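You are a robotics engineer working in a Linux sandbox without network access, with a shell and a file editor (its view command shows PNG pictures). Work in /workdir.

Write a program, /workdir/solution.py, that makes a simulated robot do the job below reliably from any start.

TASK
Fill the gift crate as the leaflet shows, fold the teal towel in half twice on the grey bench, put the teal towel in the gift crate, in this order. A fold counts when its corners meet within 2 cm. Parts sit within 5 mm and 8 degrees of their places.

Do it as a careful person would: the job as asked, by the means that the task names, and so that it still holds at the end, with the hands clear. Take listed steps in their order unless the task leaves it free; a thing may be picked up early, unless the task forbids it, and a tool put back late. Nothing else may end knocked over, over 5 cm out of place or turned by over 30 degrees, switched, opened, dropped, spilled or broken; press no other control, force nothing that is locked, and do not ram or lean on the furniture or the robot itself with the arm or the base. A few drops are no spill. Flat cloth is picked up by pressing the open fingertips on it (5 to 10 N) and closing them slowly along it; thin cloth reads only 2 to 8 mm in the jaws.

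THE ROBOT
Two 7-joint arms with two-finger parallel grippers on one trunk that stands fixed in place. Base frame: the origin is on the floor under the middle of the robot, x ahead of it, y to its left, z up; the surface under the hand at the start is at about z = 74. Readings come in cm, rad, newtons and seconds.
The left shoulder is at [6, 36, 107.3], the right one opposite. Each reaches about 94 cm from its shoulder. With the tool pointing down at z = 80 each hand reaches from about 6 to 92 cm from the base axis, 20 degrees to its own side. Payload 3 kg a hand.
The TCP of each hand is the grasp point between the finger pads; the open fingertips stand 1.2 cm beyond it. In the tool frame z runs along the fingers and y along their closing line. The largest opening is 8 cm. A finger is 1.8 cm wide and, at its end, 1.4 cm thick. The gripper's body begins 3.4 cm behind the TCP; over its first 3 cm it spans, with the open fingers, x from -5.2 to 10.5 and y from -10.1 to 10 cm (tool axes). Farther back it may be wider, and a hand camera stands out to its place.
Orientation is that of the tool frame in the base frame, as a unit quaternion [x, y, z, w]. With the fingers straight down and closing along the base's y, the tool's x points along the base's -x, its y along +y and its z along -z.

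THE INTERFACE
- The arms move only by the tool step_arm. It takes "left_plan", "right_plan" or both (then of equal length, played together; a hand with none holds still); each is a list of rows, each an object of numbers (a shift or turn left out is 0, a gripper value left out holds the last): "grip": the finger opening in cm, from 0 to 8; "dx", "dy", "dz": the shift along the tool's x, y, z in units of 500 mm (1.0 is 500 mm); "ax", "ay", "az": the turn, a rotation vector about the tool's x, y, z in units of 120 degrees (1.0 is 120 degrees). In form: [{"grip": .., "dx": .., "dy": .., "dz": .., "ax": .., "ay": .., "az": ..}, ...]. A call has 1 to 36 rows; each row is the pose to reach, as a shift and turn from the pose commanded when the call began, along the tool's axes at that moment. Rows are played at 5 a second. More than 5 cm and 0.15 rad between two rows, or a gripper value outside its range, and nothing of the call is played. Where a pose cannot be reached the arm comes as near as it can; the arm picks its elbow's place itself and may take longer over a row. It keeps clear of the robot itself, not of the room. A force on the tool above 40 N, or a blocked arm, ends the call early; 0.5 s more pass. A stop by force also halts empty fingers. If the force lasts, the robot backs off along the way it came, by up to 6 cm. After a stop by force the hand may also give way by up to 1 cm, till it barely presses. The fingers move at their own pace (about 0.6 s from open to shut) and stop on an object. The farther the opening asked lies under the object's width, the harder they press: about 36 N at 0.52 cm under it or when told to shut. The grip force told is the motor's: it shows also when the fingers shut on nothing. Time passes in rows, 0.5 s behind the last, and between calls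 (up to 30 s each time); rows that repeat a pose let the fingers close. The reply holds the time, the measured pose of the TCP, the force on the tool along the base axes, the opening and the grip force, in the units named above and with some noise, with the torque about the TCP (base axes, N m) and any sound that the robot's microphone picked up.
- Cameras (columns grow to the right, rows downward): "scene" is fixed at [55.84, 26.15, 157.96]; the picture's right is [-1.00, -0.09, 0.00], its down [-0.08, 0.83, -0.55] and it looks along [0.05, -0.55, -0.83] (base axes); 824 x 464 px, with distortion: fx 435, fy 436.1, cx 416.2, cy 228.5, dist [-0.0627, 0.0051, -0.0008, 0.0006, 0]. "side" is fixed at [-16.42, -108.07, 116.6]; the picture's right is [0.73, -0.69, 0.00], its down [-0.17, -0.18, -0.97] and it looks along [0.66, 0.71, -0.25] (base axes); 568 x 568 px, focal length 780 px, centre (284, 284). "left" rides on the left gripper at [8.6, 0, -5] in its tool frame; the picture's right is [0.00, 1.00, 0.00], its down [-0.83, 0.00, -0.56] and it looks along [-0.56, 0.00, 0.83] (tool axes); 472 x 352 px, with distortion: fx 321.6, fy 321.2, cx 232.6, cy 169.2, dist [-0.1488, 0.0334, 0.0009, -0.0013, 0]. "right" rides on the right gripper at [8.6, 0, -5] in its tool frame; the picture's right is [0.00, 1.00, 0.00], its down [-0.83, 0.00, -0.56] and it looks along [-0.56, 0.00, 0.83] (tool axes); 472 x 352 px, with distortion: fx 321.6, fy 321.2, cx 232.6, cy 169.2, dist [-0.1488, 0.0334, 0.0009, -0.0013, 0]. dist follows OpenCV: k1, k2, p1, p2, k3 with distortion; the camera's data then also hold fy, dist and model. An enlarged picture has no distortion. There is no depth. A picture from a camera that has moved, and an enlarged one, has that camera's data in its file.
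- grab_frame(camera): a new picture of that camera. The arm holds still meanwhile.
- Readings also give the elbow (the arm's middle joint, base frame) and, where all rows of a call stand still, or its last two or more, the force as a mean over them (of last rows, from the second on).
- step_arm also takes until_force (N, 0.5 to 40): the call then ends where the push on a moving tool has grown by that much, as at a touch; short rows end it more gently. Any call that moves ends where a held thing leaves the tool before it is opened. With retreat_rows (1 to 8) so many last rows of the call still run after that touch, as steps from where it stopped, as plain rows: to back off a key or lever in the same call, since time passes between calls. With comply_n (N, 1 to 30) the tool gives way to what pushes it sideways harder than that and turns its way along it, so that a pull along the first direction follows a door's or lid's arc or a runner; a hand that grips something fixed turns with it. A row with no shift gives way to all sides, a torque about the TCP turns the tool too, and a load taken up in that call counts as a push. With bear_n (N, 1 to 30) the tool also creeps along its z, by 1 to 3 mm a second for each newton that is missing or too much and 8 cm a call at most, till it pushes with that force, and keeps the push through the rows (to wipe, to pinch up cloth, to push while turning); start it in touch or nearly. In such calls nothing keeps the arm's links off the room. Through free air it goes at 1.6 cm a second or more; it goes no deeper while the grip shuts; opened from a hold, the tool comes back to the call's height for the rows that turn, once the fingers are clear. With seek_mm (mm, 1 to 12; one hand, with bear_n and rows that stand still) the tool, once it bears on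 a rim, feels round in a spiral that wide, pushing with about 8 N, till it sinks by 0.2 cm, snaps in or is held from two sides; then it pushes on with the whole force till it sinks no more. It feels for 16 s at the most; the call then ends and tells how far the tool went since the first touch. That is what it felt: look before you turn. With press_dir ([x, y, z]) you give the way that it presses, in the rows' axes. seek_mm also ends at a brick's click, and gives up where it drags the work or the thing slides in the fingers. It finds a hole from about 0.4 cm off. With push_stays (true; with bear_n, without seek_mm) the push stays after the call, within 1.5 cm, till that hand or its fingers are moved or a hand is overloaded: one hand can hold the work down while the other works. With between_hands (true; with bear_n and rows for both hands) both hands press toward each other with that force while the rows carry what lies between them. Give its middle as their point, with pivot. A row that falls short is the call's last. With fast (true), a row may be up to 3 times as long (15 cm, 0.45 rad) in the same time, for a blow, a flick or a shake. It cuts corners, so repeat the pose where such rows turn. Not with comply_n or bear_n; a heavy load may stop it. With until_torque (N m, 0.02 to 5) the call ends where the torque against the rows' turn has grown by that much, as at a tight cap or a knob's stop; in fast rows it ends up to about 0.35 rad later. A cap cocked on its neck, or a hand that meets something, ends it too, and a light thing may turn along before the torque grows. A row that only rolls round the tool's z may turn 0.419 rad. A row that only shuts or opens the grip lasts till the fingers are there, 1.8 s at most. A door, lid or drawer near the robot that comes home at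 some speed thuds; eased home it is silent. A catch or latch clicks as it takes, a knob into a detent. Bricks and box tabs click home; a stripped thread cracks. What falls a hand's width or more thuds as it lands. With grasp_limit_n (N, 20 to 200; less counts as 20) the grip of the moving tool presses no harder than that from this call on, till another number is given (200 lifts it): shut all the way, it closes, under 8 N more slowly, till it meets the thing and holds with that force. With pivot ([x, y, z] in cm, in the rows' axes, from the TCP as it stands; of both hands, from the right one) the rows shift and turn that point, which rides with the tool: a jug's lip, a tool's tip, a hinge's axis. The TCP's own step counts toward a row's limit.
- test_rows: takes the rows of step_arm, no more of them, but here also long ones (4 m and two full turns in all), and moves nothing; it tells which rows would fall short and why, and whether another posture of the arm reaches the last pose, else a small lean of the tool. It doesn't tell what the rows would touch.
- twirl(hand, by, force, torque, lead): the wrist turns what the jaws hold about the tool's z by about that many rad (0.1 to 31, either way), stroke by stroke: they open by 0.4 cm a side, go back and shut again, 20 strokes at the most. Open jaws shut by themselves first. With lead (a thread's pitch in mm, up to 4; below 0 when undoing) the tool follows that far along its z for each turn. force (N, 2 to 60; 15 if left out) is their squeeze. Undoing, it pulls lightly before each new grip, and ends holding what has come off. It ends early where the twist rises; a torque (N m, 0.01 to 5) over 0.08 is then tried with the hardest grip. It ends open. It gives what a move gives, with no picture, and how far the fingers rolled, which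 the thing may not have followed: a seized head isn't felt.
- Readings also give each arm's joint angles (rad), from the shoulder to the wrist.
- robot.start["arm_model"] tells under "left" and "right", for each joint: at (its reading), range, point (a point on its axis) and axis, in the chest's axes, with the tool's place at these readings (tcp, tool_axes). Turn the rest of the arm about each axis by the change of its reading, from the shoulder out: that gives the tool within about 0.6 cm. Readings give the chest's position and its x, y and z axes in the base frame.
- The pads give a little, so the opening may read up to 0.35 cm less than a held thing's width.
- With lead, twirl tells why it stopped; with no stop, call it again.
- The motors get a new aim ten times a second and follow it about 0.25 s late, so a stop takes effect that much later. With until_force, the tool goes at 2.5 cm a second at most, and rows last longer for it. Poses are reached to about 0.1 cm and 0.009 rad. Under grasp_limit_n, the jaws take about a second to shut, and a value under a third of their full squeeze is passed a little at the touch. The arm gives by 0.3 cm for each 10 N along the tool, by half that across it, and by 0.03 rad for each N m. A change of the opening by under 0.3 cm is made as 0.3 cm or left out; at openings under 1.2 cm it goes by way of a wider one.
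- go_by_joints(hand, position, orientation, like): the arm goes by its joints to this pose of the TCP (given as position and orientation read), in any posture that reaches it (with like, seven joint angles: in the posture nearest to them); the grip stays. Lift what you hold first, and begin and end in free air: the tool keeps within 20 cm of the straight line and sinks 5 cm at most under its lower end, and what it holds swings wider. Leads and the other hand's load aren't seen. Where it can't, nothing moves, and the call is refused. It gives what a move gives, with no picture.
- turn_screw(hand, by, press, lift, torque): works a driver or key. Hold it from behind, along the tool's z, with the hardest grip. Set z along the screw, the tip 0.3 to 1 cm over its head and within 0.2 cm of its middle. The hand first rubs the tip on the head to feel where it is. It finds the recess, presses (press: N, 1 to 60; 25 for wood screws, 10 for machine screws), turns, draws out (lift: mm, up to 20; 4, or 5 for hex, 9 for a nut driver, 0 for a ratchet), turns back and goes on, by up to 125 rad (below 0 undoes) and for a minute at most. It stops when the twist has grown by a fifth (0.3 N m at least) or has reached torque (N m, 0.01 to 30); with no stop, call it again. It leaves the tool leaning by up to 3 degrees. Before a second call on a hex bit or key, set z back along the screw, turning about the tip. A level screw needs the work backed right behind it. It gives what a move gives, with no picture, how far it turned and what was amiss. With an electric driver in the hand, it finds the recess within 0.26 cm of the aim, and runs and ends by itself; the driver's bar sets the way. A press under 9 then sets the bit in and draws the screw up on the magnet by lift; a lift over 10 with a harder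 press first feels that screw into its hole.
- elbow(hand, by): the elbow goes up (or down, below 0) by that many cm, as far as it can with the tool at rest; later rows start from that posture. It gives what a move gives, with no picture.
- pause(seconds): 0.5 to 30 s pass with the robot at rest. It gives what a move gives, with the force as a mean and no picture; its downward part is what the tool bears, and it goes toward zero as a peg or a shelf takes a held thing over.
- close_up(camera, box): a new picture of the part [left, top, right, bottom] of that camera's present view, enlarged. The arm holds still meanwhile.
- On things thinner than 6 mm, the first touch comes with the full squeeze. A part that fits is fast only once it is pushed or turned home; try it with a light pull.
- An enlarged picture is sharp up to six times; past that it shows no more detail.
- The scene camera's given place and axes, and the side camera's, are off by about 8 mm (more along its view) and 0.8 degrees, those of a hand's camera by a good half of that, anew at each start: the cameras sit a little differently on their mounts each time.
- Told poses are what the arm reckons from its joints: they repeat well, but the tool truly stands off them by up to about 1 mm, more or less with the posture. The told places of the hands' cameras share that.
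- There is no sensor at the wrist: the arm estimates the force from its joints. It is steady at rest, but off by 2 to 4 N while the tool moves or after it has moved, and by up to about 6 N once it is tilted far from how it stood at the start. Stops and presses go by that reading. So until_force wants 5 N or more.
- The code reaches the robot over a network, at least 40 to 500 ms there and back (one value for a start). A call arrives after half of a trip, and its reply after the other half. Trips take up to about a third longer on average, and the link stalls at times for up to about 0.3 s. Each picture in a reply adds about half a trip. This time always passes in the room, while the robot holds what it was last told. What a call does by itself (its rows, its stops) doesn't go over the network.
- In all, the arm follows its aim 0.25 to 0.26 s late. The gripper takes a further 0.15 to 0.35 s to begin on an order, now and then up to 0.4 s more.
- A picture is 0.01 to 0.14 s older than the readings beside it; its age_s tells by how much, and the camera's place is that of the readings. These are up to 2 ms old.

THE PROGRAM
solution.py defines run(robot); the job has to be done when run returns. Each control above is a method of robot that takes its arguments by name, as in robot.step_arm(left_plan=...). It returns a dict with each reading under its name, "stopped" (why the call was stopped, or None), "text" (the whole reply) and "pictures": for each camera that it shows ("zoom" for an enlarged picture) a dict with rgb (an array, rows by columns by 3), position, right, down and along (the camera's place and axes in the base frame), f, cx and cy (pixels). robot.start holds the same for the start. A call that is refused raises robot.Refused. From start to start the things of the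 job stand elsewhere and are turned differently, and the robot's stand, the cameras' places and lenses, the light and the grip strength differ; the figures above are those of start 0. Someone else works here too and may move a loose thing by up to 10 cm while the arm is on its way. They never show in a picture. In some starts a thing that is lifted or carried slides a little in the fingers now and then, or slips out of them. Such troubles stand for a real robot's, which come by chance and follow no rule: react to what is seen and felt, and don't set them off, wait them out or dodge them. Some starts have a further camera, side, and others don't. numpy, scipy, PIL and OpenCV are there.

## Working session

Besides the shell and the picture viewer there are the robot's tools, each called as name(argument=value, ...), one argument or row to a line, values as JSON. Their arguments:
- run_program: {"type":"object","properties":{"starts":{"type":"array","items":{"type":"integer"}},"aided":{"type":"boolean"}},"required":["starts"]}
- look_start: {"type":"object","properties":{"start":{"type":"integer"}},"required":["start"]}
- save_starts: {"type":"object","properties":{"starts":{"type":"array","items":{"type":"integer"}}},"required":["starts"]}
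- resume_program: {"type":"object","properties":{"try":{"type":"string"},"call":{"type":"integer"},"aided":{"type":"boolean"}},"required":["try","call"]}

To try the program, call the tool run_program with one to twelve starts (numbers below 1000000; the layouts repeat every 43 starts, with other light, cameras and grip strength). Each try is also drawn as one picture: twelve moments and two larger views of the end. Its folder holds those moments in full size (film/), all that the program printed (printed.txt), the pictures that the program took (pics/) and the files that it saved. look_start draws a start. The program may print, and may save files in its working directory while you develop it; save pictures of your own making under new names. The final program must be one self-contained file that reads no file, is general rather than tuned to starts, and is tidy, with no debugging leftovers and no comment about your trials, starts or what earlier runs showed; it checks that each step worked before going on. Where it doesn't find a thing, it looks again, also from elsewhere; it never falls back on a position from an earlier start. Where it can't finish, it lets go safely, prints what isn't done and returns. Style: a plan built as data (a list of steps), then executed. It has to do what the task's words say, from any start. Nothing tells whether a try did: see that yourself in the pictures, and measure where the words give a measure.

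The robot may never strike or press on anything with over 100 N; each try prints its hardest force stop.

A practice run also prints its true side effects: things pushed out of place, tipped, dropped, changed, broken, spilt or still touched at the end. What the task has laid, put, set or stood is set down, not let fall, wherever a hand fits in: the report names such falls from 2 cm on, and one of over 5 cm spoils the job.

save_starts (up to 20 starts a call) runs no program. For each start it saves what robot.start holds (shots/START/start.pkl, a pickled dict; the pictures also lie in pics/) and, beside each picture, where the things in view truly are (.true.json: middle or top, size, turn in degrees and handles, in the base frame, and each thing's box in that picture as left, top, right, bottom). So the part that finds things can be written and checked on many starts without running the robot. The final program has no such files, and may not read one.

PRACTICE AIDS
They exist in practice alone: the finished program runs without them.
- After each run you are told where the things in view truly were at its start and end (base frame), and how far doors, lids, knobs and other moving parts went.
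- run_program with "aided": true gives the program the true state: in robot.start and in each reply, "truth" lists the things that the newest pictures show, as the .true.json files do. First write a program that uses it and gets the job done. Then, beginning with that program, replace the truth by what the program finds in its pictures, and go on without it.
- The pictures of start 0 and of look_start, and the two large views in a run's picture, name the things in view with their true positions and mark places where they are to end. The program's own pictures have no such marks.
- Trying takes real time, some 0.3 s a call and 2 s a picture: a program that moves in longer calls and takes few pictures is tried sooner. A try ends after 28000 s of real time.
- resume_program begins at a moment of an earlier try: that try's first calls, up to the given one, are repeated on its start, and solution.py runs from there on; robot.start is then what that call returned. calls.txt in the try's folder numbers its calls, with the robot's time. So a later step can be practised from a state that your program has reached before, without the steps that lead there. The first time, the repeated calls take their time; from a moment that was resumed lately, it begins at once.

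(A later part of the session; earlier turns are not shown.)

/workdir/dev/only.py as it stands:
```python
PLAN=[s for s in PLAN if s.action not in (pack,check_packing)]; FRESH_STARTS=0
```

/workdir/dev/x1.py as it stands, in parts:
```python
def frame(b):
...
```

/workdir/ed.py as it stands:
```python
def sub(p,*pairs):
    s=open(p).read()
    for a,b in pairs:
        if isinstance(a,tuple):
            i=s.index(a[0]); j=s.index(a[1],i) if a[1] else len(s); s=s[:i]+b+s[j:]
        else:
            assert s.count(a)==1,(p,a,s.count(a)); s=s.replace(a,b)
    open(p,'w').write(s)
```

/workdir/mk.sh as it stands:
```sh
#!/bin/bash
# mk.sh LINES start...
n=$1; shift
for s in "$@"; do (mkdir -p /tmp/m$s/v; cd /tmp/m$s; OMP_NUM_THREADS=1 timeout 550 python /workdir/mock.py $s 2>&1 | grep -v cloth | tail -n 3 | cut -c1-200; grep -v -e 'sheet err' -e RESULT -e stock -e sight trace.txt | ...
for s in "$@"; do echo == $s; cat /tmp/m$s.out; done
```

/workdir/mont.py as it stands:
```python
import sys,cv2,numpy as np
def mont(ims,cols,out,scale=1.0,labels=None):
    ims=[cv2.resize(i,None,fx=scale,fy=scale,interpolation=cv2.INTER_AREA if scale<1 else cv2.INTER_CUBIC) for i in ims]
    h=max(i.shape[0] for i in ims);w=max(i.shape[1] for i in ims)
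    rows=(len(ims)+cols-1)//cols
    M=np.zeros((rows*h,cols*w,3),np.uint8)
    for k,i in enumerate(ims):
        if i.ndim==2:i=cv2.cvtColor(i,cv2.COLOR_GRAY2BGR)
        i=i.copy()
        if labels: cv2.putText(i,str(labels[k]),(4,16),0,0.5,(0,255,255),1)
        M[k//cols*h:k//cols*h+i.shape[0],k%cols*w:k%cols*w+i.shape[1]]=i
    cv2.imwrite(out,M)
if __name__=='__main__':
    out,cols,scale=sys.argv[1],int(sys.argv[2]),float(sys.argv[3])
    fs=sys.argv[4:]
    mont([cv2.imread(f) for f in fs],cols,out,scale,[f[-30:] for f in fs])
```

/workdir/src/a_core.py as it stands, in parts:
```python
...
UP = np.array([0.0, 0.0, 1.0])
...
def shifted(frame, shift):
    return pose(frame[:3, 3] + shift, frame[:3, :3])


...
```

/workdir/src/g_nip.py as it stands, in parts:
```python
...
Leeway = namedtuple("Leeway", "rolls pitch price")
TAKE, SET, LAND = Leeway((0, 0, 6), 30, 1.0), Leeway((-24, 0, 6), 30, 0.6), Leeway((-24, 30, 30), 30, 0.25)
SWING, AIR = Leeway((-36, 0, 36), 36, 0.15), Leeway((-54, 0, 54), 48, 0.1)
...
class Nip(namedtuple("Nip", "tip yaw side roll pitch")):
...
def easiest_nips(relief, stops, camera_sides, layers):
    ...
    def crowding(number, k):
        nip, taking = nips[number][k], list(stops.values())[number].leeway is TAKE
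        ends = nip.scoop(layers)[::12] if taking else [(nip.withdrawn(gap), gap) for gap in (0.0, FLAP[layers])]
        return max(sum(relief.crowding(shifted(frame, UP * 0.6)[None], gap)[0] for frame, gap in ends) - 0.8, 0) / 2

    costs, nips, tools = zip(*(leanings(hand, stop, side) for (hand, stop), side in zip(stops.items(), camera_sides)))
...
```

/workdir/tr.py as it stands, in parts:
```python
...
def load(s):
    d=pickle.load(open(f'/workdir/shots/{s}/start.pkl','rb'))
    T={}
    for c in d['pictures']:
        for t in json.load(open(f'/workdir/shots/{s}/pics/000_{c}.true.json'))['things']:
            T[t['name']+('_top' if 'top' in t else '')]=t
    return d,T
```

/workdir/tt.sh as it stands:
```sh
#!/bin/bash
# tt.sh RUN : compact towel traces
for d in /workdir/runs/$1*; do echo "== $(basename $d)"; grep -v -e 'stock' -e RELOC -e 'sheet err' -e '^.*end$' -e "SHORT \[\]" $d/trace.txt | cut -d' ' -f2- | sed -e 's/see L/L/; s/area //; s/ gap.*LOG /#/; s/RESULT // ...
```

```bash
cd /workdir && python - <<'EOF'
from ed import sub
sub('src/g_nip.py',
('Leeway((-24, 30, 30), 30, 0.25)','Leeway((-24, 24, 24), 30, 0.35)'),
('''        return max(sum(relief.crowding(shifted(frame, UP * 0.6)[None], gap)[0] for frame, gap in ends) - 0.8, 0) / 2
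''','''        ends = [(shifted(frame, UP * 0.6 * taking), gap) for frame, gap in ends]
        return max(sum(relief.crowding(frame[None], gap)[0] for frame, gap in ends) - 0.8, 0) / 2
'''))
EOF
./build.sh dev/hook.py dev/towel.py dev/only.py; ./mk.sh 40 1 5 | grep -v -e 'see L1' -e stretch
```

```text
== 1
calls 132 pics 33 26s
site [18. 37.] -0 front [ 44.31 -23.12] -1.5 [True, True]
chose -11.6 (-1, 1, 1.0) [('l', 1, 24, 0, 178), ('r', -1, 24, 0, 178)] 
pinch [('left', 0.5, 76.97, 0, 0, -23), ('right', 0.5, 76.97, 0, 0, 103)]
chose -21.8 (-1, 1, 6.0) [('l', 1, 24, 0, 178), ('r', -1, 24, 0, 178)] 
pinch [('left', 0.5, 76.97, 0, 0, -81), ('right', 0.5, 76.97, 0, 0, 55)]
chose 0.7 far -1 [('l', -1, 24, 0, -1), ('r', 1, 12, 12, -1)] drag 0
pinch [('left', 0.5, 75.87, 0, 0, -78), ('right', 0.5, 75.87, 0, 0, 47)]
see L2 area 399 [13.78 29.69] gap 0.4 
chose 2.4 far 89 [('l', -1, 24, 0, 88)] drag 0
pinch [('left', 0.9, 76.22, 0, 0, 25)]
  RELOCATED crate
see L4 area 196 [13.36 15.02] gap 0.3 
chose 2.6 floor 0.6 [('l', -1, 6, 24, -91)] 
pinch [('left', 1.5, 76.76, 0, 0, 12)]
see L4 area 188 [13.04 14.64] gap 0.2 
end
== 5
calls 136 pics 33 31s
  SHORT []
  SHORT []
site [18. 37.] -0 front [ 52.21 -20.28] -1.0 [True, True]
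chose -7.5 (-1, -1, 1.0) [('l', -1, 24, 6, 179), ('r', 1, 24, 6, 179)] 
pinch [('left', 0.5, 77.06, 0, 6, -62), ('right', 0.5, 76.97, 0, 0, 67)]
chose -18.0 (-1, 1, 1.0) [('l', 1, 24, 0, 179), ('r', -1, 24, 0, 179)] 
pinch [('left', 0.5, 76.97, 0, 0, -84), ('right', 0.5, 77.13, 0, 12, 57)]
chose 3.9 far -1 [('l', -1, 24, 0, 0), ('r', 1, 6, 12, 0)] drag 8
pinch [('left', 0.5, 75.87, 0, 0, -83), ('right', 0.5, 75.87, 0, 0, 50)]
  unseen edge LOG 25
see L2 area 399 [13.77 29.69] gap 0.3 
chose 2.6 far 89 [('l', -1, 24, 0, 89)] drag 0
pinch [('left', 0.9, 76.22, 0, 0, 23)]
  RELOCATED crate
see L4 area 196 [13.35 15.  ] gap 0.3 
chose 2.6 floor 0.6 [('l', -1, -6, 24, -91)] 
pinch [('left', 1.5, 76.76, 0, 0, 9)]
see L4 area 188 [13.13 14.73] gap 0.3 
end
```

run_program(
  starts=[0,1,4,5,10,17,29,42],
  aided=true,
)

```text
start 0: the program ran to its end; ended at 318 s after 144 calls; force stops 0; side effects: none; picture: runs/040_start0/film.png
truly, at the start (base frame, cm): gift crate middle [63.9, -24.0, 76.5], turned -94.0 degrees; small shampoo bottle middle [67.9, -47.7, 78.8], turned -90.0 degrees; small body wash bottle middle [73.6, -44.5, 78.8], turned -90.0 degrees; small lotion bottle middle [67.9, -41.3, 78.8], turned -90.0 degrees; hand cream jar middle [51.2, -41.8, 76.6], turned -90.0 degrees; guest soap carton middle [62.2, -44.5, 77.5], turned -90.0 degrees; lip balm middle [56.9, -46.6, 77.7], turned -167.0 degrees; scent roller middle [57.0, -40.3, 78.4], turned -90.0 degrees; nail brush carton middle [58.1, -53.3, 76.6], turned 151.0 degrees; gift card middle [78.9, -44.5, 78.9], turned -90.0 degrees; teal towel middle [64.5, 0.4, 76.1], its own corners [[57.9, -1.8, 77.0], [63.5, 4.5, 74.2], [56.6, 4.3, 74.3], [73.5, -10.3, 74.3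]], 25% lying open; grey bench top [83.5, -38.5, 74.0], turned -90.0 degrees; gift crate top [57.4, -23.5, 74.6], turned -94.0 degrees; toiletries holder middle [64.1, -44.5, 75.7], turned -90.0 degrees
truly, at the end (base frame, cm): gift crate middle [63.9, -24.0, 76.5], turned -94.0 degrees; small shampoo bottle middle [67.9, -47.7, 78.8], turned -90.0 degrees; small body wash bottle middle [73.6, -44.5, 78.8], turned -90.0 degrees; small lotion bottle middle [67.9, -41.3, 78.8], turned -90.0 degrees; hand cream jar middle [51.2, -41.8, 76.6], turned -90.0 degrees; guest soap carton middle [62.2, -44.5, 77.5], turned -90.0 degrees; lip balm middle [56.9, -46.6, 77.7], turned -167.0 degrees; scent roller middle [57.0, -40.3, 78.4], turned -90.0 degrees; nail brush carton middle [58.1, -53.3, 76.6], turned 151.0 degrees; gift card middle [78.9, -44.5, 78.9], turned -90.0 degrees; teal towel middle [58.6, -23.5, 75.9], its own corners [[66.1, -17.7, 75.6], [67.8, -18.6, 74.9], [67.6, -20.9, 75.5], [67.3, -19.4, 75.6]], 27% lying open; grey bench top [83.5, -38.5, 74.0], turned -90.0 degrees; gift crate top [57.4, -23.5, 74.6], turned -94.0 degrees; toiletries holder middle [64.1, -44.5, 75.7], turned -90.0 degrees

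start 1: the program ran to its end; ended at 415 s after 180 calls; force stops 0; side effects: none; picture: runs/040_start1/film.png
truly, at the start (base frame, cm): gift crate middle [62.8, -23.6, 76.5], turned -91.0 degrees; small shampoo bottle middle [67.9, -50.3, 78.8], turned -92.0 degrees; small body wash bottle middle [73.7, -47.4, 78.8], turned -92.0 degrees; small lotion bottle middle [68.1, -43.9, 78.8], turned -92.0 degrees; hand cream jar middle [51.4, -43.8, 76.6], turned -92.0 degrees; guest soap carton middle [62.3, -46.9, 77.5], turned -92.0 degrees; lip balm middle [46.3, -38.5, 77.3], turned -130.0 degrees; scent roller middle [57.3, -42.5, 78.4], turned -92.0 degrees; nail brush carton middle [57.0, -49.2, 77.0], turned -92.0 degrees; gift card middle [79.0, -47.6, 78.9], turned -92.0 degrees; teal towel middle [62.0, 3.0, 76.3], its own corners [[55.3, 0.0, 76.5], [60.5, 7.3, 74.3], [55.0, 5.0, 74.3], [72.1, -6.2, 74.3]], 24% lying open; grey bench top [83.5, -38.5, 74.0], turned -90.0 degrees; gift crate top [56.3, -23.5, 74.6], turned -91.0 degrees; toiletries holder middle [64.2, -47.0, 75.7], turned -92.0 degrees
truly, at the end (base frame, cm): gift crate middle [62.8, -23.6, 76.5], turned -91.0 degrees; small shampoo bottle middle [67.9, -50.3, 78.8], turned -92.0 degrees; small body wash bottle middle [73.7, -47.4, 78.8], turned -92.0 degrees; small lotion bottle middle [68.1, -43.9, 78.8], turned -92.0 degrees; hand cream jar middle [51.4, -43.8, 76.6], turned -92.0 degrees; guest soap carton middle [62.3, -46.9, 77.5], turned -92.0 degrees; lip balm middle [46.3, -38.5, 77.3], turned -130.0 degrees; scent roller middle [57.3, -42.5, 78.4], turned -92.0 degrees; nail brush carton middle [57.0, -49.2, 77.0], turned -92.0 degrees;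 gift card middle [79.0, -47.6, 78.9], turned -92.0 degrees; teal towel middle [57.2, -23.1, 75.9], its own corners [[64.4, -16.6, 75.6], [65.3, -17.1, 74.9], [65.9, -18.2, 76.4], [64.4, -16.3, 76.2]], 27% lying open; grey bench top [83.5, -38.5, 74.0], turned -90.0 degrees; gift crate top [56.3, -23.5, 74.6], turned -91.0 degrees; toiletries holder middle [64.2, -47.0, 75.7], turned -92.0 degrees

start 4: the program ran to its end; ended at 356 s after 175 calls; force stops 0; side effects: none; picture: runs/040_start4/film.png
truly, at the start (base frame, cm): gift crate middle [65.6, -15.5, 76.5], turned -89.0 degrees; small shampoo bottle middle [67.9, -37.7, 78.8], turned -90.0 degrees; small body wash bottle middle [73.6, -34.5, 78.8], turned -90.0 degrees; small lotion bottle middle [67.9, -31.3, 78.8], turned -90.0 degrees; hand cream jar middle [51.2, -31.8, 76.6], turned -90.0 degrees; guest soap carton middle [62.2, -34.5, 77.5], turned -90.0 degrees; lip balm middle [61.7, -43.1, 77.3], turned 137.0 degrees; scent roller middle [57.0, -30.3, 78.4], turned -90.0 degrees; nail brush carton middle [57.0, -37.0, 77.0], turned -90.0 degrees; gift card middle [78.9, -34.5, 78.9], turned -90.0 degrees; teal towel middle [62.9, 13.9, 76.4], its own corners [[55.1, 8.0, 74.6], [60.6, 17.4, 74.3], [56.6, 14.3, 74.3], [72.8, 8.2, 74.3]], 21% lying open; grey bench top [83.5, -28.5, 74.0], turned -90.0 degrees; gift crate top [59.1, -15.6, 74.6], turned -89.0 degrees; toiletries holder middle [64.1, -34.5, 75.7], turned -90.0 degrees
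truly, at the end (base frame, cm): gift crate middle [65.6, -15.5, 76.5], turned -89.0 degrees; small shampoo bottle middle [67.9, -37.7, 78.8], turned -90.0 degrees; small body wash bottle middle [73.6, -34.5, 78.8], turned -90.0 degrees; small lotion bottle middle [67.9, -31.3, 78.8], turned -90.0 degrees; hand cream jar middle [51.2, -31.8, 76.6], turned -90.0 degrees; guest soap carton middle [62.2, -34.5, 77.5], turned -90.0 degrees; lip balm middle [61.7, -43.1, 77.3], turned 137.0 degrees; scent roller middle [57.0, -30.3, 78.4], turned -90.0 degrees; nail brush carton middle [57.0, -37.0, 77.0], turned -90.0 degrees; gift card middle [78.9, -34.5, 78.9], turned -90.0 degrees; teal towel middle [66.5, 11.8, 75.2], its own corners [[74.3, 5.4, 74.3], [71.7, 5.7, 77.6], [73.2, 4.9, 75.4], [73.9, 4.4, 74.7]], 27% lying open; grey bench top [83.5, -28.5, 74.0], turned -90.0 degrees; gift crate top [59.1, -15.6, 74.6], turned -89.0 degrees
Stopped: the folded towel cannot be taken where it lies. Not done: put the towel in the crate; check the towel in the crate

start 5: the program ran to its end; ended at 344 s after 172 calls; force stops 0; side effects: none; picture: runs/040_start5/film.png
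truly, at the start (base frame, cm): gift crate middle [70.1, -20.6, 76.5], turned -91.0 degrees; small shampoo bottle middle [72.8, -43.4, 78.8], turned -91.0 degrees; small body wash bottle middle [78.5, -40.2, 78.8], turned -91.0 degrees; small lotion bottle middle [72.9, -37.0, 78.8], turned -91.0 degrees; hand cream jar middle [56.2, -37.3, 76.6], turned -91.0 degrees; guest soap carton middle [67.1, -40.1, 77.5], turned -91.0 degrees; lip balm middle [56.1, -44.0, 77.7], turned -91.0 degrees; scent roller middle [62.0, -35.8, 78.4], turned -91.0 degrees; nail brush carton middle [61.9, -42.5, 77.0], turned -91.0 degrees; gift card middle [83.8, -40.3, 78.9], turned -91.0 degrees; teal towel middle [67.3, 7.5, 76.1], its own corners [[61.4, 3.4, 76.0], [64.8, 10.5, 74.2], [59.9, 9.2, 74.5], [79.4, -0.2, 74.4]], 23% lying open; grey bench top [88.5, -33.5, 74.0], turned -90.0 degrees; gift crate top [63.6, -20.5, 74.6], turned -91.0 degrees
truly, at the end (base frame, cm): gift crate middle [70.1, -20.6, 76.5], turned -91.0 degrees; small shampoo bottle middle [72.8, -43.4, 78.8], turned -91.0 degrees; small body wash bottle middle [78.5, -40.2, 78.8], turned -91.0 degrees; small lotion bottle middle [72.9, -37.0, 78.8], turned -91.0 degrees; hand cream jar middle [56.2, -37.3, 76.6], turned -91.0 degrees; guest soap carton middle [67.1, -40.1, 77.5], turned -91.0 degrees; lip balm middle [56.1, -44.0, 77.7], turned -91.0 degrees; scent roller middle [62.0, -35.8, 78.4], turned -91.0 degrees; nail brush carton middle [61.9, -42.5, 77.0], turned -91.0 degrees; gift card middle [83.8, -40.3, 78.9], turned -91.0 degrees; teal towel middle [64.5, -20.2, 75.9], its own corners [[57.5, -12.4, 74.9], [59.2, -13.6, 77.9], [57.9, -13.0, 76.0], [58.8, -11.5, 75.6]], 26% lying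 open; gift crate top [63.6, -20.5, 74.6], turned -91.0 degrees

start 10: the program ran to its end; ended at 293 s after 153 calls; force stops 0; side effects: none; picture: runs/040_start10/film.png
truly, at the start (base frame, cm): gift crate middle [49.7, -18.5, 76.5], turned -99.0 degrees; small shampoo bottle middle [52.9, -42.7, 78.8], turned -90.0 degrees; small body wash bottle middle [58.6, -39.5, 78.8], turned -90.0 degrees; small lotion bottle middle [52.9, -36.3, 78.8], turned -90.0 degrees; hand cream jar middle [36.2, -36.8, 76.6], turned -90.0 degrees; guest soap carton middle [47.2, -39.5, 77.5], turned -90.0 degrees; lip balm middle [31.6, -48.4, 77.3], turned -62.0 degrees; scent roller middle [42.0, -35.3, 78.4], turned -90.0 degrees; nail brush carton middle [40.3, -48.2, 76.6], turned -8.0 degrees; gift card middle [63.9, -39.5, 78.9], turned -90.0 degrees; teal towel middle [49.9, 8.8, 76.1], its own corners [[44.7, 3.6, 75.8], [47.1, 11.7, 74.2], [42.4, 9.8, 74.3], [62.4, 1.9, 74.4]], 24% lying open; grey bench top [68.5, -33.5, 74.0], turned -90.0 degrees; gift crate top [43.2, -17.5, 74.6], turned -99.0 degrees; toiletries holder middle [49.1, -39.5, 75.7], turned -90.0 degrees
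truly, at the end (base frame, cm): gift crate middle [49.7, -18.5, 76.5], turned -99.0 degrees; small shampoo bottle middle [52.9, -42.7, 78.8], turned -90.0 degrees; small body wash bottle middle [58.6, -39.5, 78.8], turned -90.0 degrees; small lotion bottle middle [52.9, -36.3, 78.8], turned -90.0 degrees; hand cream jar middle [36.2, -36.8, 76.6], turned -90.0 degrees; guest soap carton middle [47.2, -39.5, 77.5], turned -90.0 degrees; lip balm middle [31.6, -48.4, 77.3], turned -62.0 degrees; scent roller middle [42.0, -35.3, 78.4], turned -90.0 degrees; nail brush carton middle [40.3, -48.2, 76.6], turned -8.0 degrees; gift card middle [63.9, -39.5, 78.9], turned -90.0 degrees; teal towel middle [43.4, -16.7, 75.9], its own corners [[51.7, -11.3, 75.9], [51.2, -11.1, 75.4], [51.8, -11.3, 74.9], [51.6, -11.4, 76.5]], 25% lying open; gift crate top [43.2, -17.5, 74.6], turned -99.0 degrees; toiletries holder middle [49.1, -39.5, 75.7], turned -90.0 degrees

start 17: the program ran to its end; ended at 331 s after 151 calls; force stops 0; side effects: none; picture: runs/040_start17/film.png
truly, at the start (base frame, cm): gift crate middle [74.8, -19.1, 76.5], turned -87.0 degrees; small shampoo bottle middle [77.9, -42.7, 78.8], turned -90.0 degrees; small body wash bottle middle [83.6, -39.5, 78.8], turned -90.0 degrees; small lotion bottle middle [77.9, -36.3, 78.8], turned -90.0 degrees; hand cream jar middle [61.2, -36.8, 76.6], turned -90.0 degrees; guest soap carton middle [72.2, -39.5, 77.5], turned -90.0 degrees; lip balm middle [65.3, -47.8, 77.3], turned 84.0 degrees; scent roller middle [67.0, -35.3, 78.4], turned -90.0 degrees; nail brush carton middle [60.0, -48.1, 76.6], turned -160.0 degrees; gift card middle [88.9, -39.5, 78.9], turned -90.0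 degrees; teal towel middle [75.3, 7.7, 76.2], its own corners [[68.3, 5.7, 76.4], [74.4, 11.9, 74.2], [67.7, 9.9, 74.3], [85.5, -2.9, 74.3]], 24% lying open; gift crate top [68.4, -19.5, 74.6], turned -87.0 degrees; toiletries holder middle [74.1, -39.5, 75.7], turned -90.0 degrees
truly, at the end (base frame, cm): gift crate middle [74.9, -19.1, 76.5], turned -87.0 degrees; small shampoo bottle middle [77.9, -42.7, 78.8], turned -90.0 degrees; small body wash bottle middle [83.6, -39.5, 78.8], turned -90.0 degrees; small lotion bottle middle [77.9, -36.3, 78.8], turned -90.0 degrees; hand cream jar middle [61.2, -36.8, 76.6], turned -90.0 degrees; guest soap carton middle [72.2, -39.5, 77.5], turned -90.0 degrees; lip balm middle [65.3, -47.8, 77.3], turned 84.0 degrees; scent roller middle [67.0, -35.3, 78.4], turned -90.0 degrees; nail brush carton middle [60.0, -48.1, 76.6], turned -160.0 degrees; gift card middle [88.9, -39.5, 78.9], turned -90.0 degrees; teal towel middle [67.6, 17.0, 74.6], its own corners [[74.4, 2.9, 74.5], [74.5, 32.2, 74.9], [74.4, 31.1, 74.3], [73.4, 1.6, 74.3]], 51% lying open; gift crate top [68.4, -19.4, 74.6], turned -87.0 degrees
Stopped: the towel cannot be folded where it lies. Not done: fold it in half again; put the towel in the crate; check the towel in the crate

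start 29: the program ran to its end; ended at 388 s after 185 calls; force stops 0; side effects: none; picture: runs/040_start29/film.png
truly, at the start (base frame, cm): gift crate middle [44.3, 5.5, 76.5], turned -90.0 degrees; small shampoo bottle middle [47.9, -17.7, 78.8], turned -90.0 degrees; small body wash bottle middle [60.7, -21.9, 78.4], turned -25.0 degrees; small lotion bottle middle [47.9, -11.3, 78.8], turned -90.0 degrees; hand cream jar middle [31.2, -11.8, 76.6], turned -90.0 degrees; guest soap carton middle [42.2, -14.5, 77.5], turned -90.0 degrees; lip balm middle [29.0, -23.3, 77.3], turned 68.0 degrees; scent roller middle [37.0, -10.3, 78.4], turned -90.0 degrees; nail brush carton middle [37.0, -17.0, 77.0], turned -90.0 degrees; gift card middle [58.9, -14.5, 78.9], turned -90.0 degrees; teal towel middle [51.7, 40.7, 76.3], its own corners [[44.7, 37.9, 76.4], [49.4, 45.0, 74.3], [44.3, 42.6, 74.3], [61.0, 31.8, 74.3]], 23% lying open; grey bench top [63.5, -8.5, 74.0], turned -90.0 degrees; gift crate top [37.8, 5.5, 74.6], turned -90.0 degrees; toiletries holder middle [44.0, -14.5, 75.7], turned -90.0 degrees; gift set leaflet middle [79.3, -9.6, 87.3], turned -94.0 degrees
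truly, at the end (base frame, cm): gift crate middle [44.3, 5.5, 76.5], turned -90.0 degrees; small shampoo bottle middle [47.9, -17.7, 78.8], turned -90.0 degrees; small body wash bottle middle [60.7, -21.9, 78.4], turned -25.0 degrees; small lotion bottle middle [47.9, -11.3, 78.8], turned -90.0 degrees; hand cream jar middle [31.2, -11.8, 76.6], turned -90.0 degrees; guest soap carton middle [42.2, -14.5, 77.5], turned -90.0 degrees; lip balm middle [29.0, -23.3, 77.3], turned 68.0 degrees; scent roller middle [37.0, -10.3, 78.4], turned -90.0 degrees; nail brush carton middle [37.0, -17.0, 77.0], turned -90.0 degrees; gift card middle [58.9, -14.5, 78.9], turned -90.0 degrees; teal towel middle [47.7, 35.2, 75.2], its own corners [[54.7, 27.5, 74.6], [55.1, 28.4, 74.3], [53.9, 29.6, 76.2], [53.7, 27.7, 75.5]], 26% lying open; grey bench top [63.5, -8.5, 74.0], turned -90.0 degrees; gift crate top [37.8, 5.5, 74.6], turned -90.0 degrees; yellow t-shirt middle [45.8, -80.6, 77.2], its own corners (two of the hem, then the upper outer ends) [[37.9, -81.0, 74.1], [45.1, -80.2, 74.1], [50.8, -90.4, 74.1], [40.4, -72.9, 74.1]], the middle of its top edge [54.2, -82.8, 74.5], 20% lying open
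Stopped: the folded towel cannot be taken where it lies. Not done: put the towel in the crate; check the towel in the crate

start 42: the program ran to its end; ended at 629 s after 312 calls; force stops 0; side effects: none; picture: runs/040_start42/film.png
truly, at the start (base frame, cm): gift crate middle [48.4, -18.6, 76.5], turned -94.0 degrees; small shampoo bottle middle [52.9, -42.7, 78.8], turned -90.0 degrees; small body wash bottle middle [58.6, -39.5, 78.8], turned -90.0 degrees; small lotion bottle middle [52.9, -36.3, 78.8], turned -90.0 degrees; hand cream jar middle [36.2, -36.8, 76.6], turned -90.0 degrees; guest soap carton middle [47.2, -39.5, 77.5], turned -90.0 degrees; lip balm middle [36.2, -43.5, 77.7], turned -90.0 degrees; scent roller middle [42.0, -35.3, 78.4], turned -90.0 degrees; nail brush carton middle [46.4, -48.5, 76.6], turned -90.0 degrees; gift card middle [63.9, -39.5, 78.9], turned -90.0 degrees; teal towel middle [44.4, 12.4, 76.3], its own corners [[37.7, 9.5, 76.5], [42.9, 16.8, 74.3], [37.3, 14.5, 74.3], [54.5, 3.1, 74.3]], 24% lying open; grey bench top [68.5, -33.5, 74.0], turned -90.0 degrees; gift crate top [41.9, -18.1, 74.6], turned -94.0 degrees; toiletries holder middle [49.0, -39.5, 75.7], turned -90.0 degrees; gift set leaflet middle [80.0, -24.0, 87.3], turned -87.0 degrees
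truly, at the end (base frame, cm): gift crate middle [48.4, -18.6, 76.5], turned -94.0 degrees; small shampoo bottle middle [52.9, -42.7, 78.8], turned -90.0 degrees; small body wash bottle middle [58.6, -39.5, 78.8], turned -90.0 degrees; small lotion bottle middle [52.9, -36.3, 78.8], turned -90.0 degrees; hand cream jar middle [36.2, -36.8, 76.6], turned -90.0 degrees; guest soap carton middle [47.2, -39.5, 77.5], turned -90.0 degrees; lip balm middle [36.2, -43.5, 77.7], turned -90.0 degrees; scent roller middle [42.0, -35.3, 78.4], turned -90.0 degrees; nail brush carton middle [46.4, -48.5, 76.6], turned -90.0 degrees; gift card middle [63.9, -39.5, 78.9], turned -90.0 degrees; teal towel middle [58.5, 22.7, 75.9], its own corners [[64.4, 15.7, 74.9], [44.2, 25.4, 76.8], [53.6, 23.7, 74.3], [59.7, 14.9, 74.3]], 29% lying open; grey bench top [68.5, -33.5, 74.0], turned -90.0 degrees; gift crate top [41.9, -18.1, 74.6], turned -94.0 degrees; toiletries holder middle [49.0, -39.5, 75.7], turned -90.0 degrees
Stopped: the towel does not come flat. Not done: spread the towel; fold the towel in half; fold it in half again; put the towel in the crate; check the towel in the crate
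```

```bash
cd /workdir && ./tt.sh 040 . 90 2200
```

```text
== 040_start0
L1 209 14.26 22.67#14;site 18. 37. -0 front 45.28 -23.3 -2.1 True True;L1 210 14.22 22.75#17;chose -10.6 -1 1 1.0 l 1 24 0 177 r -1 24 0 177 ;pinch l 0.83 75.94 0 0 -51 r 0.68 75.8 0 0 80;stretch 17.3 23.3;L1 605 28.31 28.61#18;chose -18.8 -1 1 6.0 l 1 24 0 177 r -1 24 0 177 ;pinch l 0.7 75.39 0 0 -132 r 0.57 75.48 0 0 -12;stretch 23.0 23.1;L1 857 29.71 30. #19;L1 857 29.68 30.04#20;chose 1.8 far -2 l -1 24 0 -2 r 1 12 6 -2 drag 4;sight 0.07 -0.28;pinch l 0.7 75.5 0 0 -79 r 0.39 75.67 0 0 49;sight 0.47 0.27;L2 440 15.21 30.95#25;fold1 -0.09 2.2 -2.07 1.71 z 74.3 75.4 74.3 74.7;chose 2.0 far 89 l -1 24 0 88 drag 0;sight 0.37;pinch l 0.65 75.71 0 0 26;sight -0.88;L4 228 15.78 15.86#30;fold2 max 3.5 h3.3 1.65 -2.14 0.49 -0.51 -0.8 0.12 z 74.3 74.7 75.4 75.9 ;chose 2.0 floor 0.6 l -1 0 24 -94 ;sight 0.22;pinch l 0.99 76.2 0 0 12;L4 217 15.2 15.96#32;crate max 3.5 h3.5 -2.31 -0.02 0.77 -1.76 -0.84 -0.44 z 74.9 75.5 75.6 75.6 -5.2 0.11;

== 040_start1
L1 202 14.11 22.34#14;site 18. 37. -0 front 44.27 -23.18 -1.5 True True;L1 202 14.15 22.24#17;chose -10.7 -1 1 1.0 l 1 24 0 178 r -1 24 0 178 ;pinch l 0.75 75.98 0 0 -41 r 0.0 75.82 0 0 87; PUT DOWN;L1 210 14.1 22.56#18;chose -10.8 -1 1 1.0 l 1 24 0 178 r -1 24 0 178 ;pinch l 0.82 75.81 0 0 -37 r 0.0 75.82 0 0 91; PUT DOWN;L1 206 13.96 22.65#19;chose -10.7 -1 1 1.0 l 1 24 0 178 r -1 24 0 178 ;pinch l 0.82 75.84 0 0 -34 r 0.74 75.64 0 0 92;stretch 18.2 22.7;L1 547 26.43 29.19#20;chose -20.6 -1 1 6.0 l 1 24 0 178 r -1 24 0 178 ;pinch l 0.43 75.44 0 0 -132 r 0.45 75.36 0 0 -12;stretch 24.1 24.2;L1 862 29.65 29.98#21;L1 863 29.68 30.05#22;chose 1.6 far -1 l -1 18 0 -1 r 1 6 12 -1 drag 0;sight -0.03 -0.03;pinch l 0.62 75.6 0 0 -78 r 0.62 75.47 0 0 49;sight -0.23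 -0.23;L2 428 14.8 30.55#27;fold1 -0.62 1.29 -1.62 0.97 z 74.3 74.9 74.3 75. ;chose 2.4 far 90 l -1 24 0 89 drag 0;sight 0.27;pinch l 0.67 75.77 0 0 26;sight -0.48;L4 219 15.37 15.43#32;fold2 max 2.3 h1.9 0.89 -1.61 1.29 -1.41 0.4 -0.3 z 74.3 74.9 75.5 76.1 ;chose 2.3 floor 0.6 l 1 6 -24 -91 ;sight 0.02;pinch l 0.91 76.11 0 0 -163;L4 217 15.19 15.65#34;crate max 2.4 h2.4 0.48 -0.91 0.78 -0.91 -1.09 0.62 z 74.9 75.6 76.2 76.4 -5.29 0.46;

== 040_start10
L1 199 13.7 23.85#14;site 23. 37. -0 front 28.24 -16.97 -0.4 True True;L1 199 13.62 23.9 #17;chose -12.5 -1 1 6.0 l 1 24 -6 179 r -1 24 0 179 ;pinch l 0.69 75.98 0 0 -26 r 1.05 75.67 0 0 92;stretch 19.1 25.3; still wound r;L1 710 29.36 29.81#18;chose -21.8 -1 1 6.0 l 1 18 -12 179 r -1 24 0 179 ;pinch l 0.48 75.49 0 0 -68 r 0.45 75.54 0 6 71;stretch 25.1 25.0;L1 874 29.92 30.08#19;L1 872 29.92 30. #20;chose 0.3 far 0 l -1 24 0 0 r 1 12 0 0 drag 0;sight -0.23 0.02;pinch l 0.78 75.56 0 0 -84 r 0.33 75.51 0 0 37;sight -0.38 -0.38;L2 436 14.9 30.35#25;fold1 -0.39 1.2 -1.09 0.81 z 74.9 75.2 74.3 74.9;chose 0.8 far 90 l -1 24 0 89 drag 0;sight -0.03;pinch l 0.96 75.67 0 0 26;sight -0.48; still wound r; still wound r;L4 219 15.12 15.19#30;fold2 max 1.8 h1.5 0.79 -1.21 0.8 -0.51 0. 0.1 z 74.3 74.8 75.3 75.7 ;chose 0.8 floor 0.6 l -1 12 0 -98 ;sight 0.07;pinch l 1.47 76.03 0 0 14;L4 204 14.42 14.87#32;crate max 1.6 h0.6 0.11 -0.62 -0.02 -0.1 -0.13 -0.18 z 74.9 75.4 75.9 76.5 -6.45 0.74;

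== 040_start17
L1 221 14.59 24.34#14;site 18. 37. -0 front 53.58 -19.55 -0.2 True True;L1 219 14.62 24.19#17;chose -5.9 -1 -1 1.0 l -1 24 6 179 r 1 24 0 179 ;pinch l 0.8 76.12 0 0 -95 r 0.92 75.57 0 6 39;stretch 15.7 24.4;L1 422 24.94 26.66#18;chose -8.4 -1 1 1.0 l 1 24 0 179 r -1 24 0 179 ;pinch l 0.54 75.39 0 0 -145 r 0.42 76.11 6 6 -23;stretch 20.2 20.6;L1 787 27.52 30.24#19;chose -12.4 -1 -1 1.0 l -1 24 0 179 r 1 24 0 179 ;pinch l 0.28 75.64 0 0 -126 r 0.52 75.49 0 0 12;stretch 35.1 35.1;L1 534 29.82 29.92#20;chose -17.1 -1 1 1.0 l 1 24 0 179 r -1 24 0 179 ;pinch l 0.42 75.41 0 0 -124 r 0.42 75.69 0 0 5;stretch 24.8 23.8;L1 865 29.9 30.03#21;L1 864 29.89 29.99#22;chose 5.2 far -2 l -1 24 0 -1 r 1 12 12 -1 drag 12;sight -0.08 -0.33;pinch l 0.66 75.5 0 0 -85 r 0.32 75.71 0 0 50;sight 0.9 0.72;L2 432 15.11 30.43#27;fold1 0.96 1.33 0.06 1.1 z 74.3 74.5 74.3 74.9;no option;

== 040_start29
L1 196 14.21 21.65#14;site 23. 37. -0 front 22.75 5.58 -1.0 True True;L1 192 14.3 21.67#17;chose -7.1 -1 -1 1.0 l -1 24 18 178 r 1 24 6 178 ;pinch l 0.55 76.3 0 6 -127 r 0.85 75.99 0 12 7;stretch 14.9 27.3; still wound l;L1 439 26.66 26.97#18;chose -12.5 9.76 -0.75 l -1 24 6 178 r 1 24 0 178 ;chose 0.0 None l 1 0 0 45 ;pinch l 0.55 75.68 0 0 -48; slid 9.76 -0.75;L1 452 27.29 27.67#19;chose -17.5 -1 -1 6.0 l -1 24 0 178 r 1 24 0 178 ;pinch l 0.74 76.1 0 0 -108 r 0.61 75.44 0 0 37;stretch 26.9 29.8; still wound l;L1 451 23.41 33.73#20;chose -15.6 -1 1 1.0 l 1 24 0 178 r -1 24 0 178 ;pinch l 0.52 75.5 0 0 -158 r 0.34 75.61 0 6 -38;stretch 24.1 24.5; still wound r;L1 862 29.92 30.03#21; still wound l;L1 864 29.94 30.14#22;chose 3.9 far 0 l -1 24 0 0 r 1 12 18 0 drag 8;sight -0.13 -0.28;pinch l 0.73 75.48 0 0 -122 r 0.43 75.45 0 0 25;sight 0.62 0.97;L2 432 15.06 30.33#27;fold1 -0.4 -0.8 -0.51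 -1.3 z 74.3 74.8 74.3 74.9;chose 20.0 far -90 l 1 24 0 -89 drag 0;sight 0.47;pinch l 0.72 75.77 0 0 -22;sight -0.48;L4 213 14.81 15.32#32;fold2 max 2.8 h2.2 0.9 -0.4 0.7 -1.4 -1.2 -1.2 z 74.3 74.6 75.5 76.2 ;no option;

== 040_start4
L1 181 17.57 18.32#14;site 18. 37. 0 front 43.85 -15.69 -0.3 True True;L1 181 17.77 18.36#17;chose -8.0 -1 -1 1.0 l -1 24 0 179 r 1 24 0 179 ;pinch l 0.59 76.14 0 6 -31 r 0.57 75.71 6 0 96;stretch 16.1 20.5;L1 701 26.39 30.13#18;chose -21.2 -1 1 6.0 l 1 24 0 179 r -1 24 0 179 ;pinch l 1.19 75.68 0 0 -105 r 0.65 75.43 0 0 29;stretch 25.5 24.5;L1 775 27.34 30.01#19;chose -14.7 -1 1 6.0 l 1 24 0 179 r -1 24 0 179 ;pinch l 0.46 75.53 0 6 -157 r 0.46 75.72 6 12 -43;stretch 21.9 22.5;L1 741 27.77 30.06#20;chose -17.6 -1 -1 6.0 l -1 24 0 179 r 1 24 0 179 ; SHORT pinch;pinch l 0.43 75.49 0 0 -175 r 0.43 75.64 0 24 -56;stretch 25.0 25.2; still wound r;L1 861 29.7 30.06#21;L1 861 29.67 30. #22;chose 2.5 far -1 l -1 24 0 0 r 1 6 12 0 drag 4;sight -0.08 0.22;pinch l 0.62 75.47 0 0 -85 r 0.46 75.41 0 0 45;sight 0.42 0.42;L2 438 15.03 30.79#27;fold1 -0.49 -1.01 0.82 -1.19 z 74.3 75.3 74.3 75.2;chose 20.3 far -91 l 1 12 0 -90 drag 0;sight 0.27;pinch l 0.76 75.77 0 0 5;sight -0.53;L4 213 15.04 15.28#32;fold2 max 4.2 h2.6 1.01 -0.39 0.52 -1.09 -0.26 -2.6 z 74.3 74.7 75.4 77.6 ;no option;

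== 040_start42
L1 204 14.47 22.78#14;site 23. 37. 0 front 29.89 -17.91 -2.0 True True;L1 204 14.39 22.65#17;chose -11.2 -1 1 6.0 l 1 24 0 178 r -1 24 0 178 ;pinch l 0.83 75.95 0 0 -44 r 0.62 75.94 0 0 72;stretch 17.9 23.6; STOP carry stopped in row 10 l hand: the arm was blocked forearm on something outside; th; carry failed 0.69 0.25; STOP put_down stopped in row 2 l hand: the arm was blocked; the commanded pose is now the; STOP put_down stopped in row 2 l hand: the arm was blocked forearm on something outside; ; PUT DOWN; still wound l;L1 300 15.43 33.8 #19;chose -11.6 -14.84 4.97 l 1 24 0 178 r -1 24 0 178 ;chose 0.0 None l -1 0 0 225 ;pinch l 0.81 76.22 0 0 -28; slid -14.84 4.97;L1 326 16.43 31.93#20;chose -18.5 -1 1 6.0 l 1 24 0 178 r -1 24 0 178 ;pinch l 0.46 75.43 0 0 -92 r 0.67 75.46 0 0 46;stretch 27.5 35.6; STOP carry stopped in row 7 l hand: the arm was blocked; the commanded pose is now the me; carry failed 0.44 0.44; STOP put_down stopped in row 2 l hand: the arm was blocked; the commanded pose is now the; STOP put_down stopped in row 1 l hand: the arm was blocked; the commanded pose is now the; STOP put_down stopped in row 3 l hand: the arm was blocked; the commanded pose is now the; PUT DOWN; still wound l;L1 440 15.11 37.41#22;chose -10.3 -20.35 5.07 l 1 24 0 178 r -1 24 0 178 ;chose 0.0 None l -1 0 0 225 ;pinch l 1.45 76.0 0 0 -27; slid -20.35 5.07;L1 391 15.64 35.04#23;chose -16.2 -1 1 6.0 l 1 24 0 178 r -1 24 0 178 ;pinch l 0.53 75.46 0 0 -60 r 0.85 75.72 0 0 76;stretch 24.4 32.4; STOP carry stopped in row 8 l hand: the arm was blocked; the commanded pose is now the me; carry failed 0.53 0.62; STOP put_down stopped in row 3 l hand: the arm was blocked; the commanded pose is now the; STOP put_down stopped in row 1 l hand: the arm was blocked forearm on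 something outside; ; STOP put_down stopped in row 2 l hand: the arm was blocked; the commanded pose is now the; PUT DOWN; still wound l;L1 284 11.35 35.97#25;chose -11.3 -14.91 -3.71 l -1 24 0 178 r 1 24 0 178 ;chose 0.0 None l -1 0 0 225 ;pinch l 1.24 75.99 0 0 -33; slid -14.91 -3.71;L1 327 13.67 32.42#26;chose -18.4 -1 1 6.0 l 1 24 0 178 r -1 24 0 178 ;chose 0.0 None l 1 24 0 -1 ;pinch l 1.47 75.91 0 0 -63; h

== 040_start5
L1 198 14.29 23.05#14;site 18. 37. 0 front 48.35 -20.38 -0.0 True True;L1 199 14.14 23.1 #17;chose -9.6 -1 -1 1.0 l -1 24 6 179 r 1 24 0 179 ;pinch l 0.84 76.11 0 0 -77 r 1.24 75.39 0 0 53;stretch 15.9 25.8;L1 440 24.03 28.66#18;chose -12.8 -1 1 1.0 l 1 24 0 179 r -1 24 0 179 ;pinch l 0.48 75.54 0 6 -143 r 0.96 76.01 0 6 -26;stretch 21.2 22.2;L1 823 29.63 29.76#19;chose -16.0 -1 -1 6.0 l -1 24 0 179 r 1 24 0 179 ;pinch l 0.68 75.64 6 0 -175 r 0.42 75.62 0 30 -56;stretch 24.9 23.3; still wound r;L1 851 29.74 29.88#20;L1 855 29.77 30.01#21;chose 3.1 far -5 l -1 24 0 -4 r 1 12 6 -4 drag 8;sight 0.12 0.12;pinch l 0.48 75.47 0 0 -85 r 0.62 75.38 0 0 47;sight 0.42 0.77;L2 431 15.05 30.37#26;fold1 -0.53 -0.85 0.8 -1.14 z 74.3 75.3 74.3 75.6;chose 4.9 far -95 l 1 18 0 -94 drag 0;sight 0.27;pinch l 0.84 75.74 0 0 5;sight -0.43;L4 208 14.81 15.09#31;fold2 max 4.6 h2.7 0.84 -0.43 0.26 -0.68 -0.79 -2.57 z 74.3 74.8 75.4 78. ;chose 4.1 floor 0.6 l 1 -6 -30 -90 ;sight 0.27;pinch l 1.16 76.13 0 0 17;L4 212 14.98 15.21#33;crate max 3.7 h2.1 0.92 -1.29 -0.59 -0.41 -1.17 -1.72 z 74.9 75.6 76. 77.9 -5.43 0.41;
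```

```bash
cd /workdir && python - <<'EOF'
import pickle,cv2
from mont import mont
ims=[];lab=[]
for s in (0,1,10,17,29,4,5):
    L=pickle.load(open(f'runs/040_start{s}/log.pkl','rb'))
    idx=[i for i,l in enumerate(L) if l['w']<1][:3]
    for i in idx: ims.append(L[i]['pic']['rgb'][130:,130:340,::-1].copy()); lab.append(f"{s}{L[i]['cam'][0]} {L[i]['w']}")
o=[3*k+j for j in range(3) for k in range(7)]
mont([ims[i] for i in o],7,'v/a.png',1,[lab[i] for i in o])
EOF
```

```text
Traceback (most recent call last):
  File "<stdin>", line 9, in <module>
IndexError: list index out of range
```

View /workdir/v/a.png

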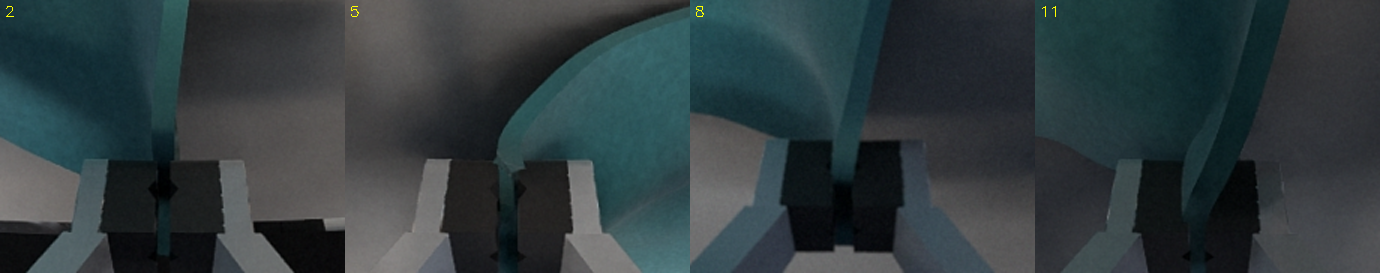

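```bash
cd /workdir && cat > held.py <<'EOF'
import pickle,cv2,sys,glob
from mont import mont
rows=[[],[],[]]
for d in sorted(glob.glob(f'runs/{sys.argv[1]}_*')):
    L=pickle.load(open(d+'/log.pkl','rb'))
    idx=[i for i,l in enumerate(L) if l.get('w',9)<1.3][:3]
    if idx:
        for r,i in zip(rows,idx+idx[-1:]*2): r.append((L[i]['pic']['rgb'][130:,130:340,::-1].copy(),f"{d.split('start')[1]}{L[i]['cam'][0]} {L[i]['w']}"))
a=sum(rows,[]); mont([x[0] for x in a],len(rows[0]),'v/a.png',min(1,7/len(rows[0])),[x[1] for x in a])
EOF
python held.py 040
```

```text
(no output)
```

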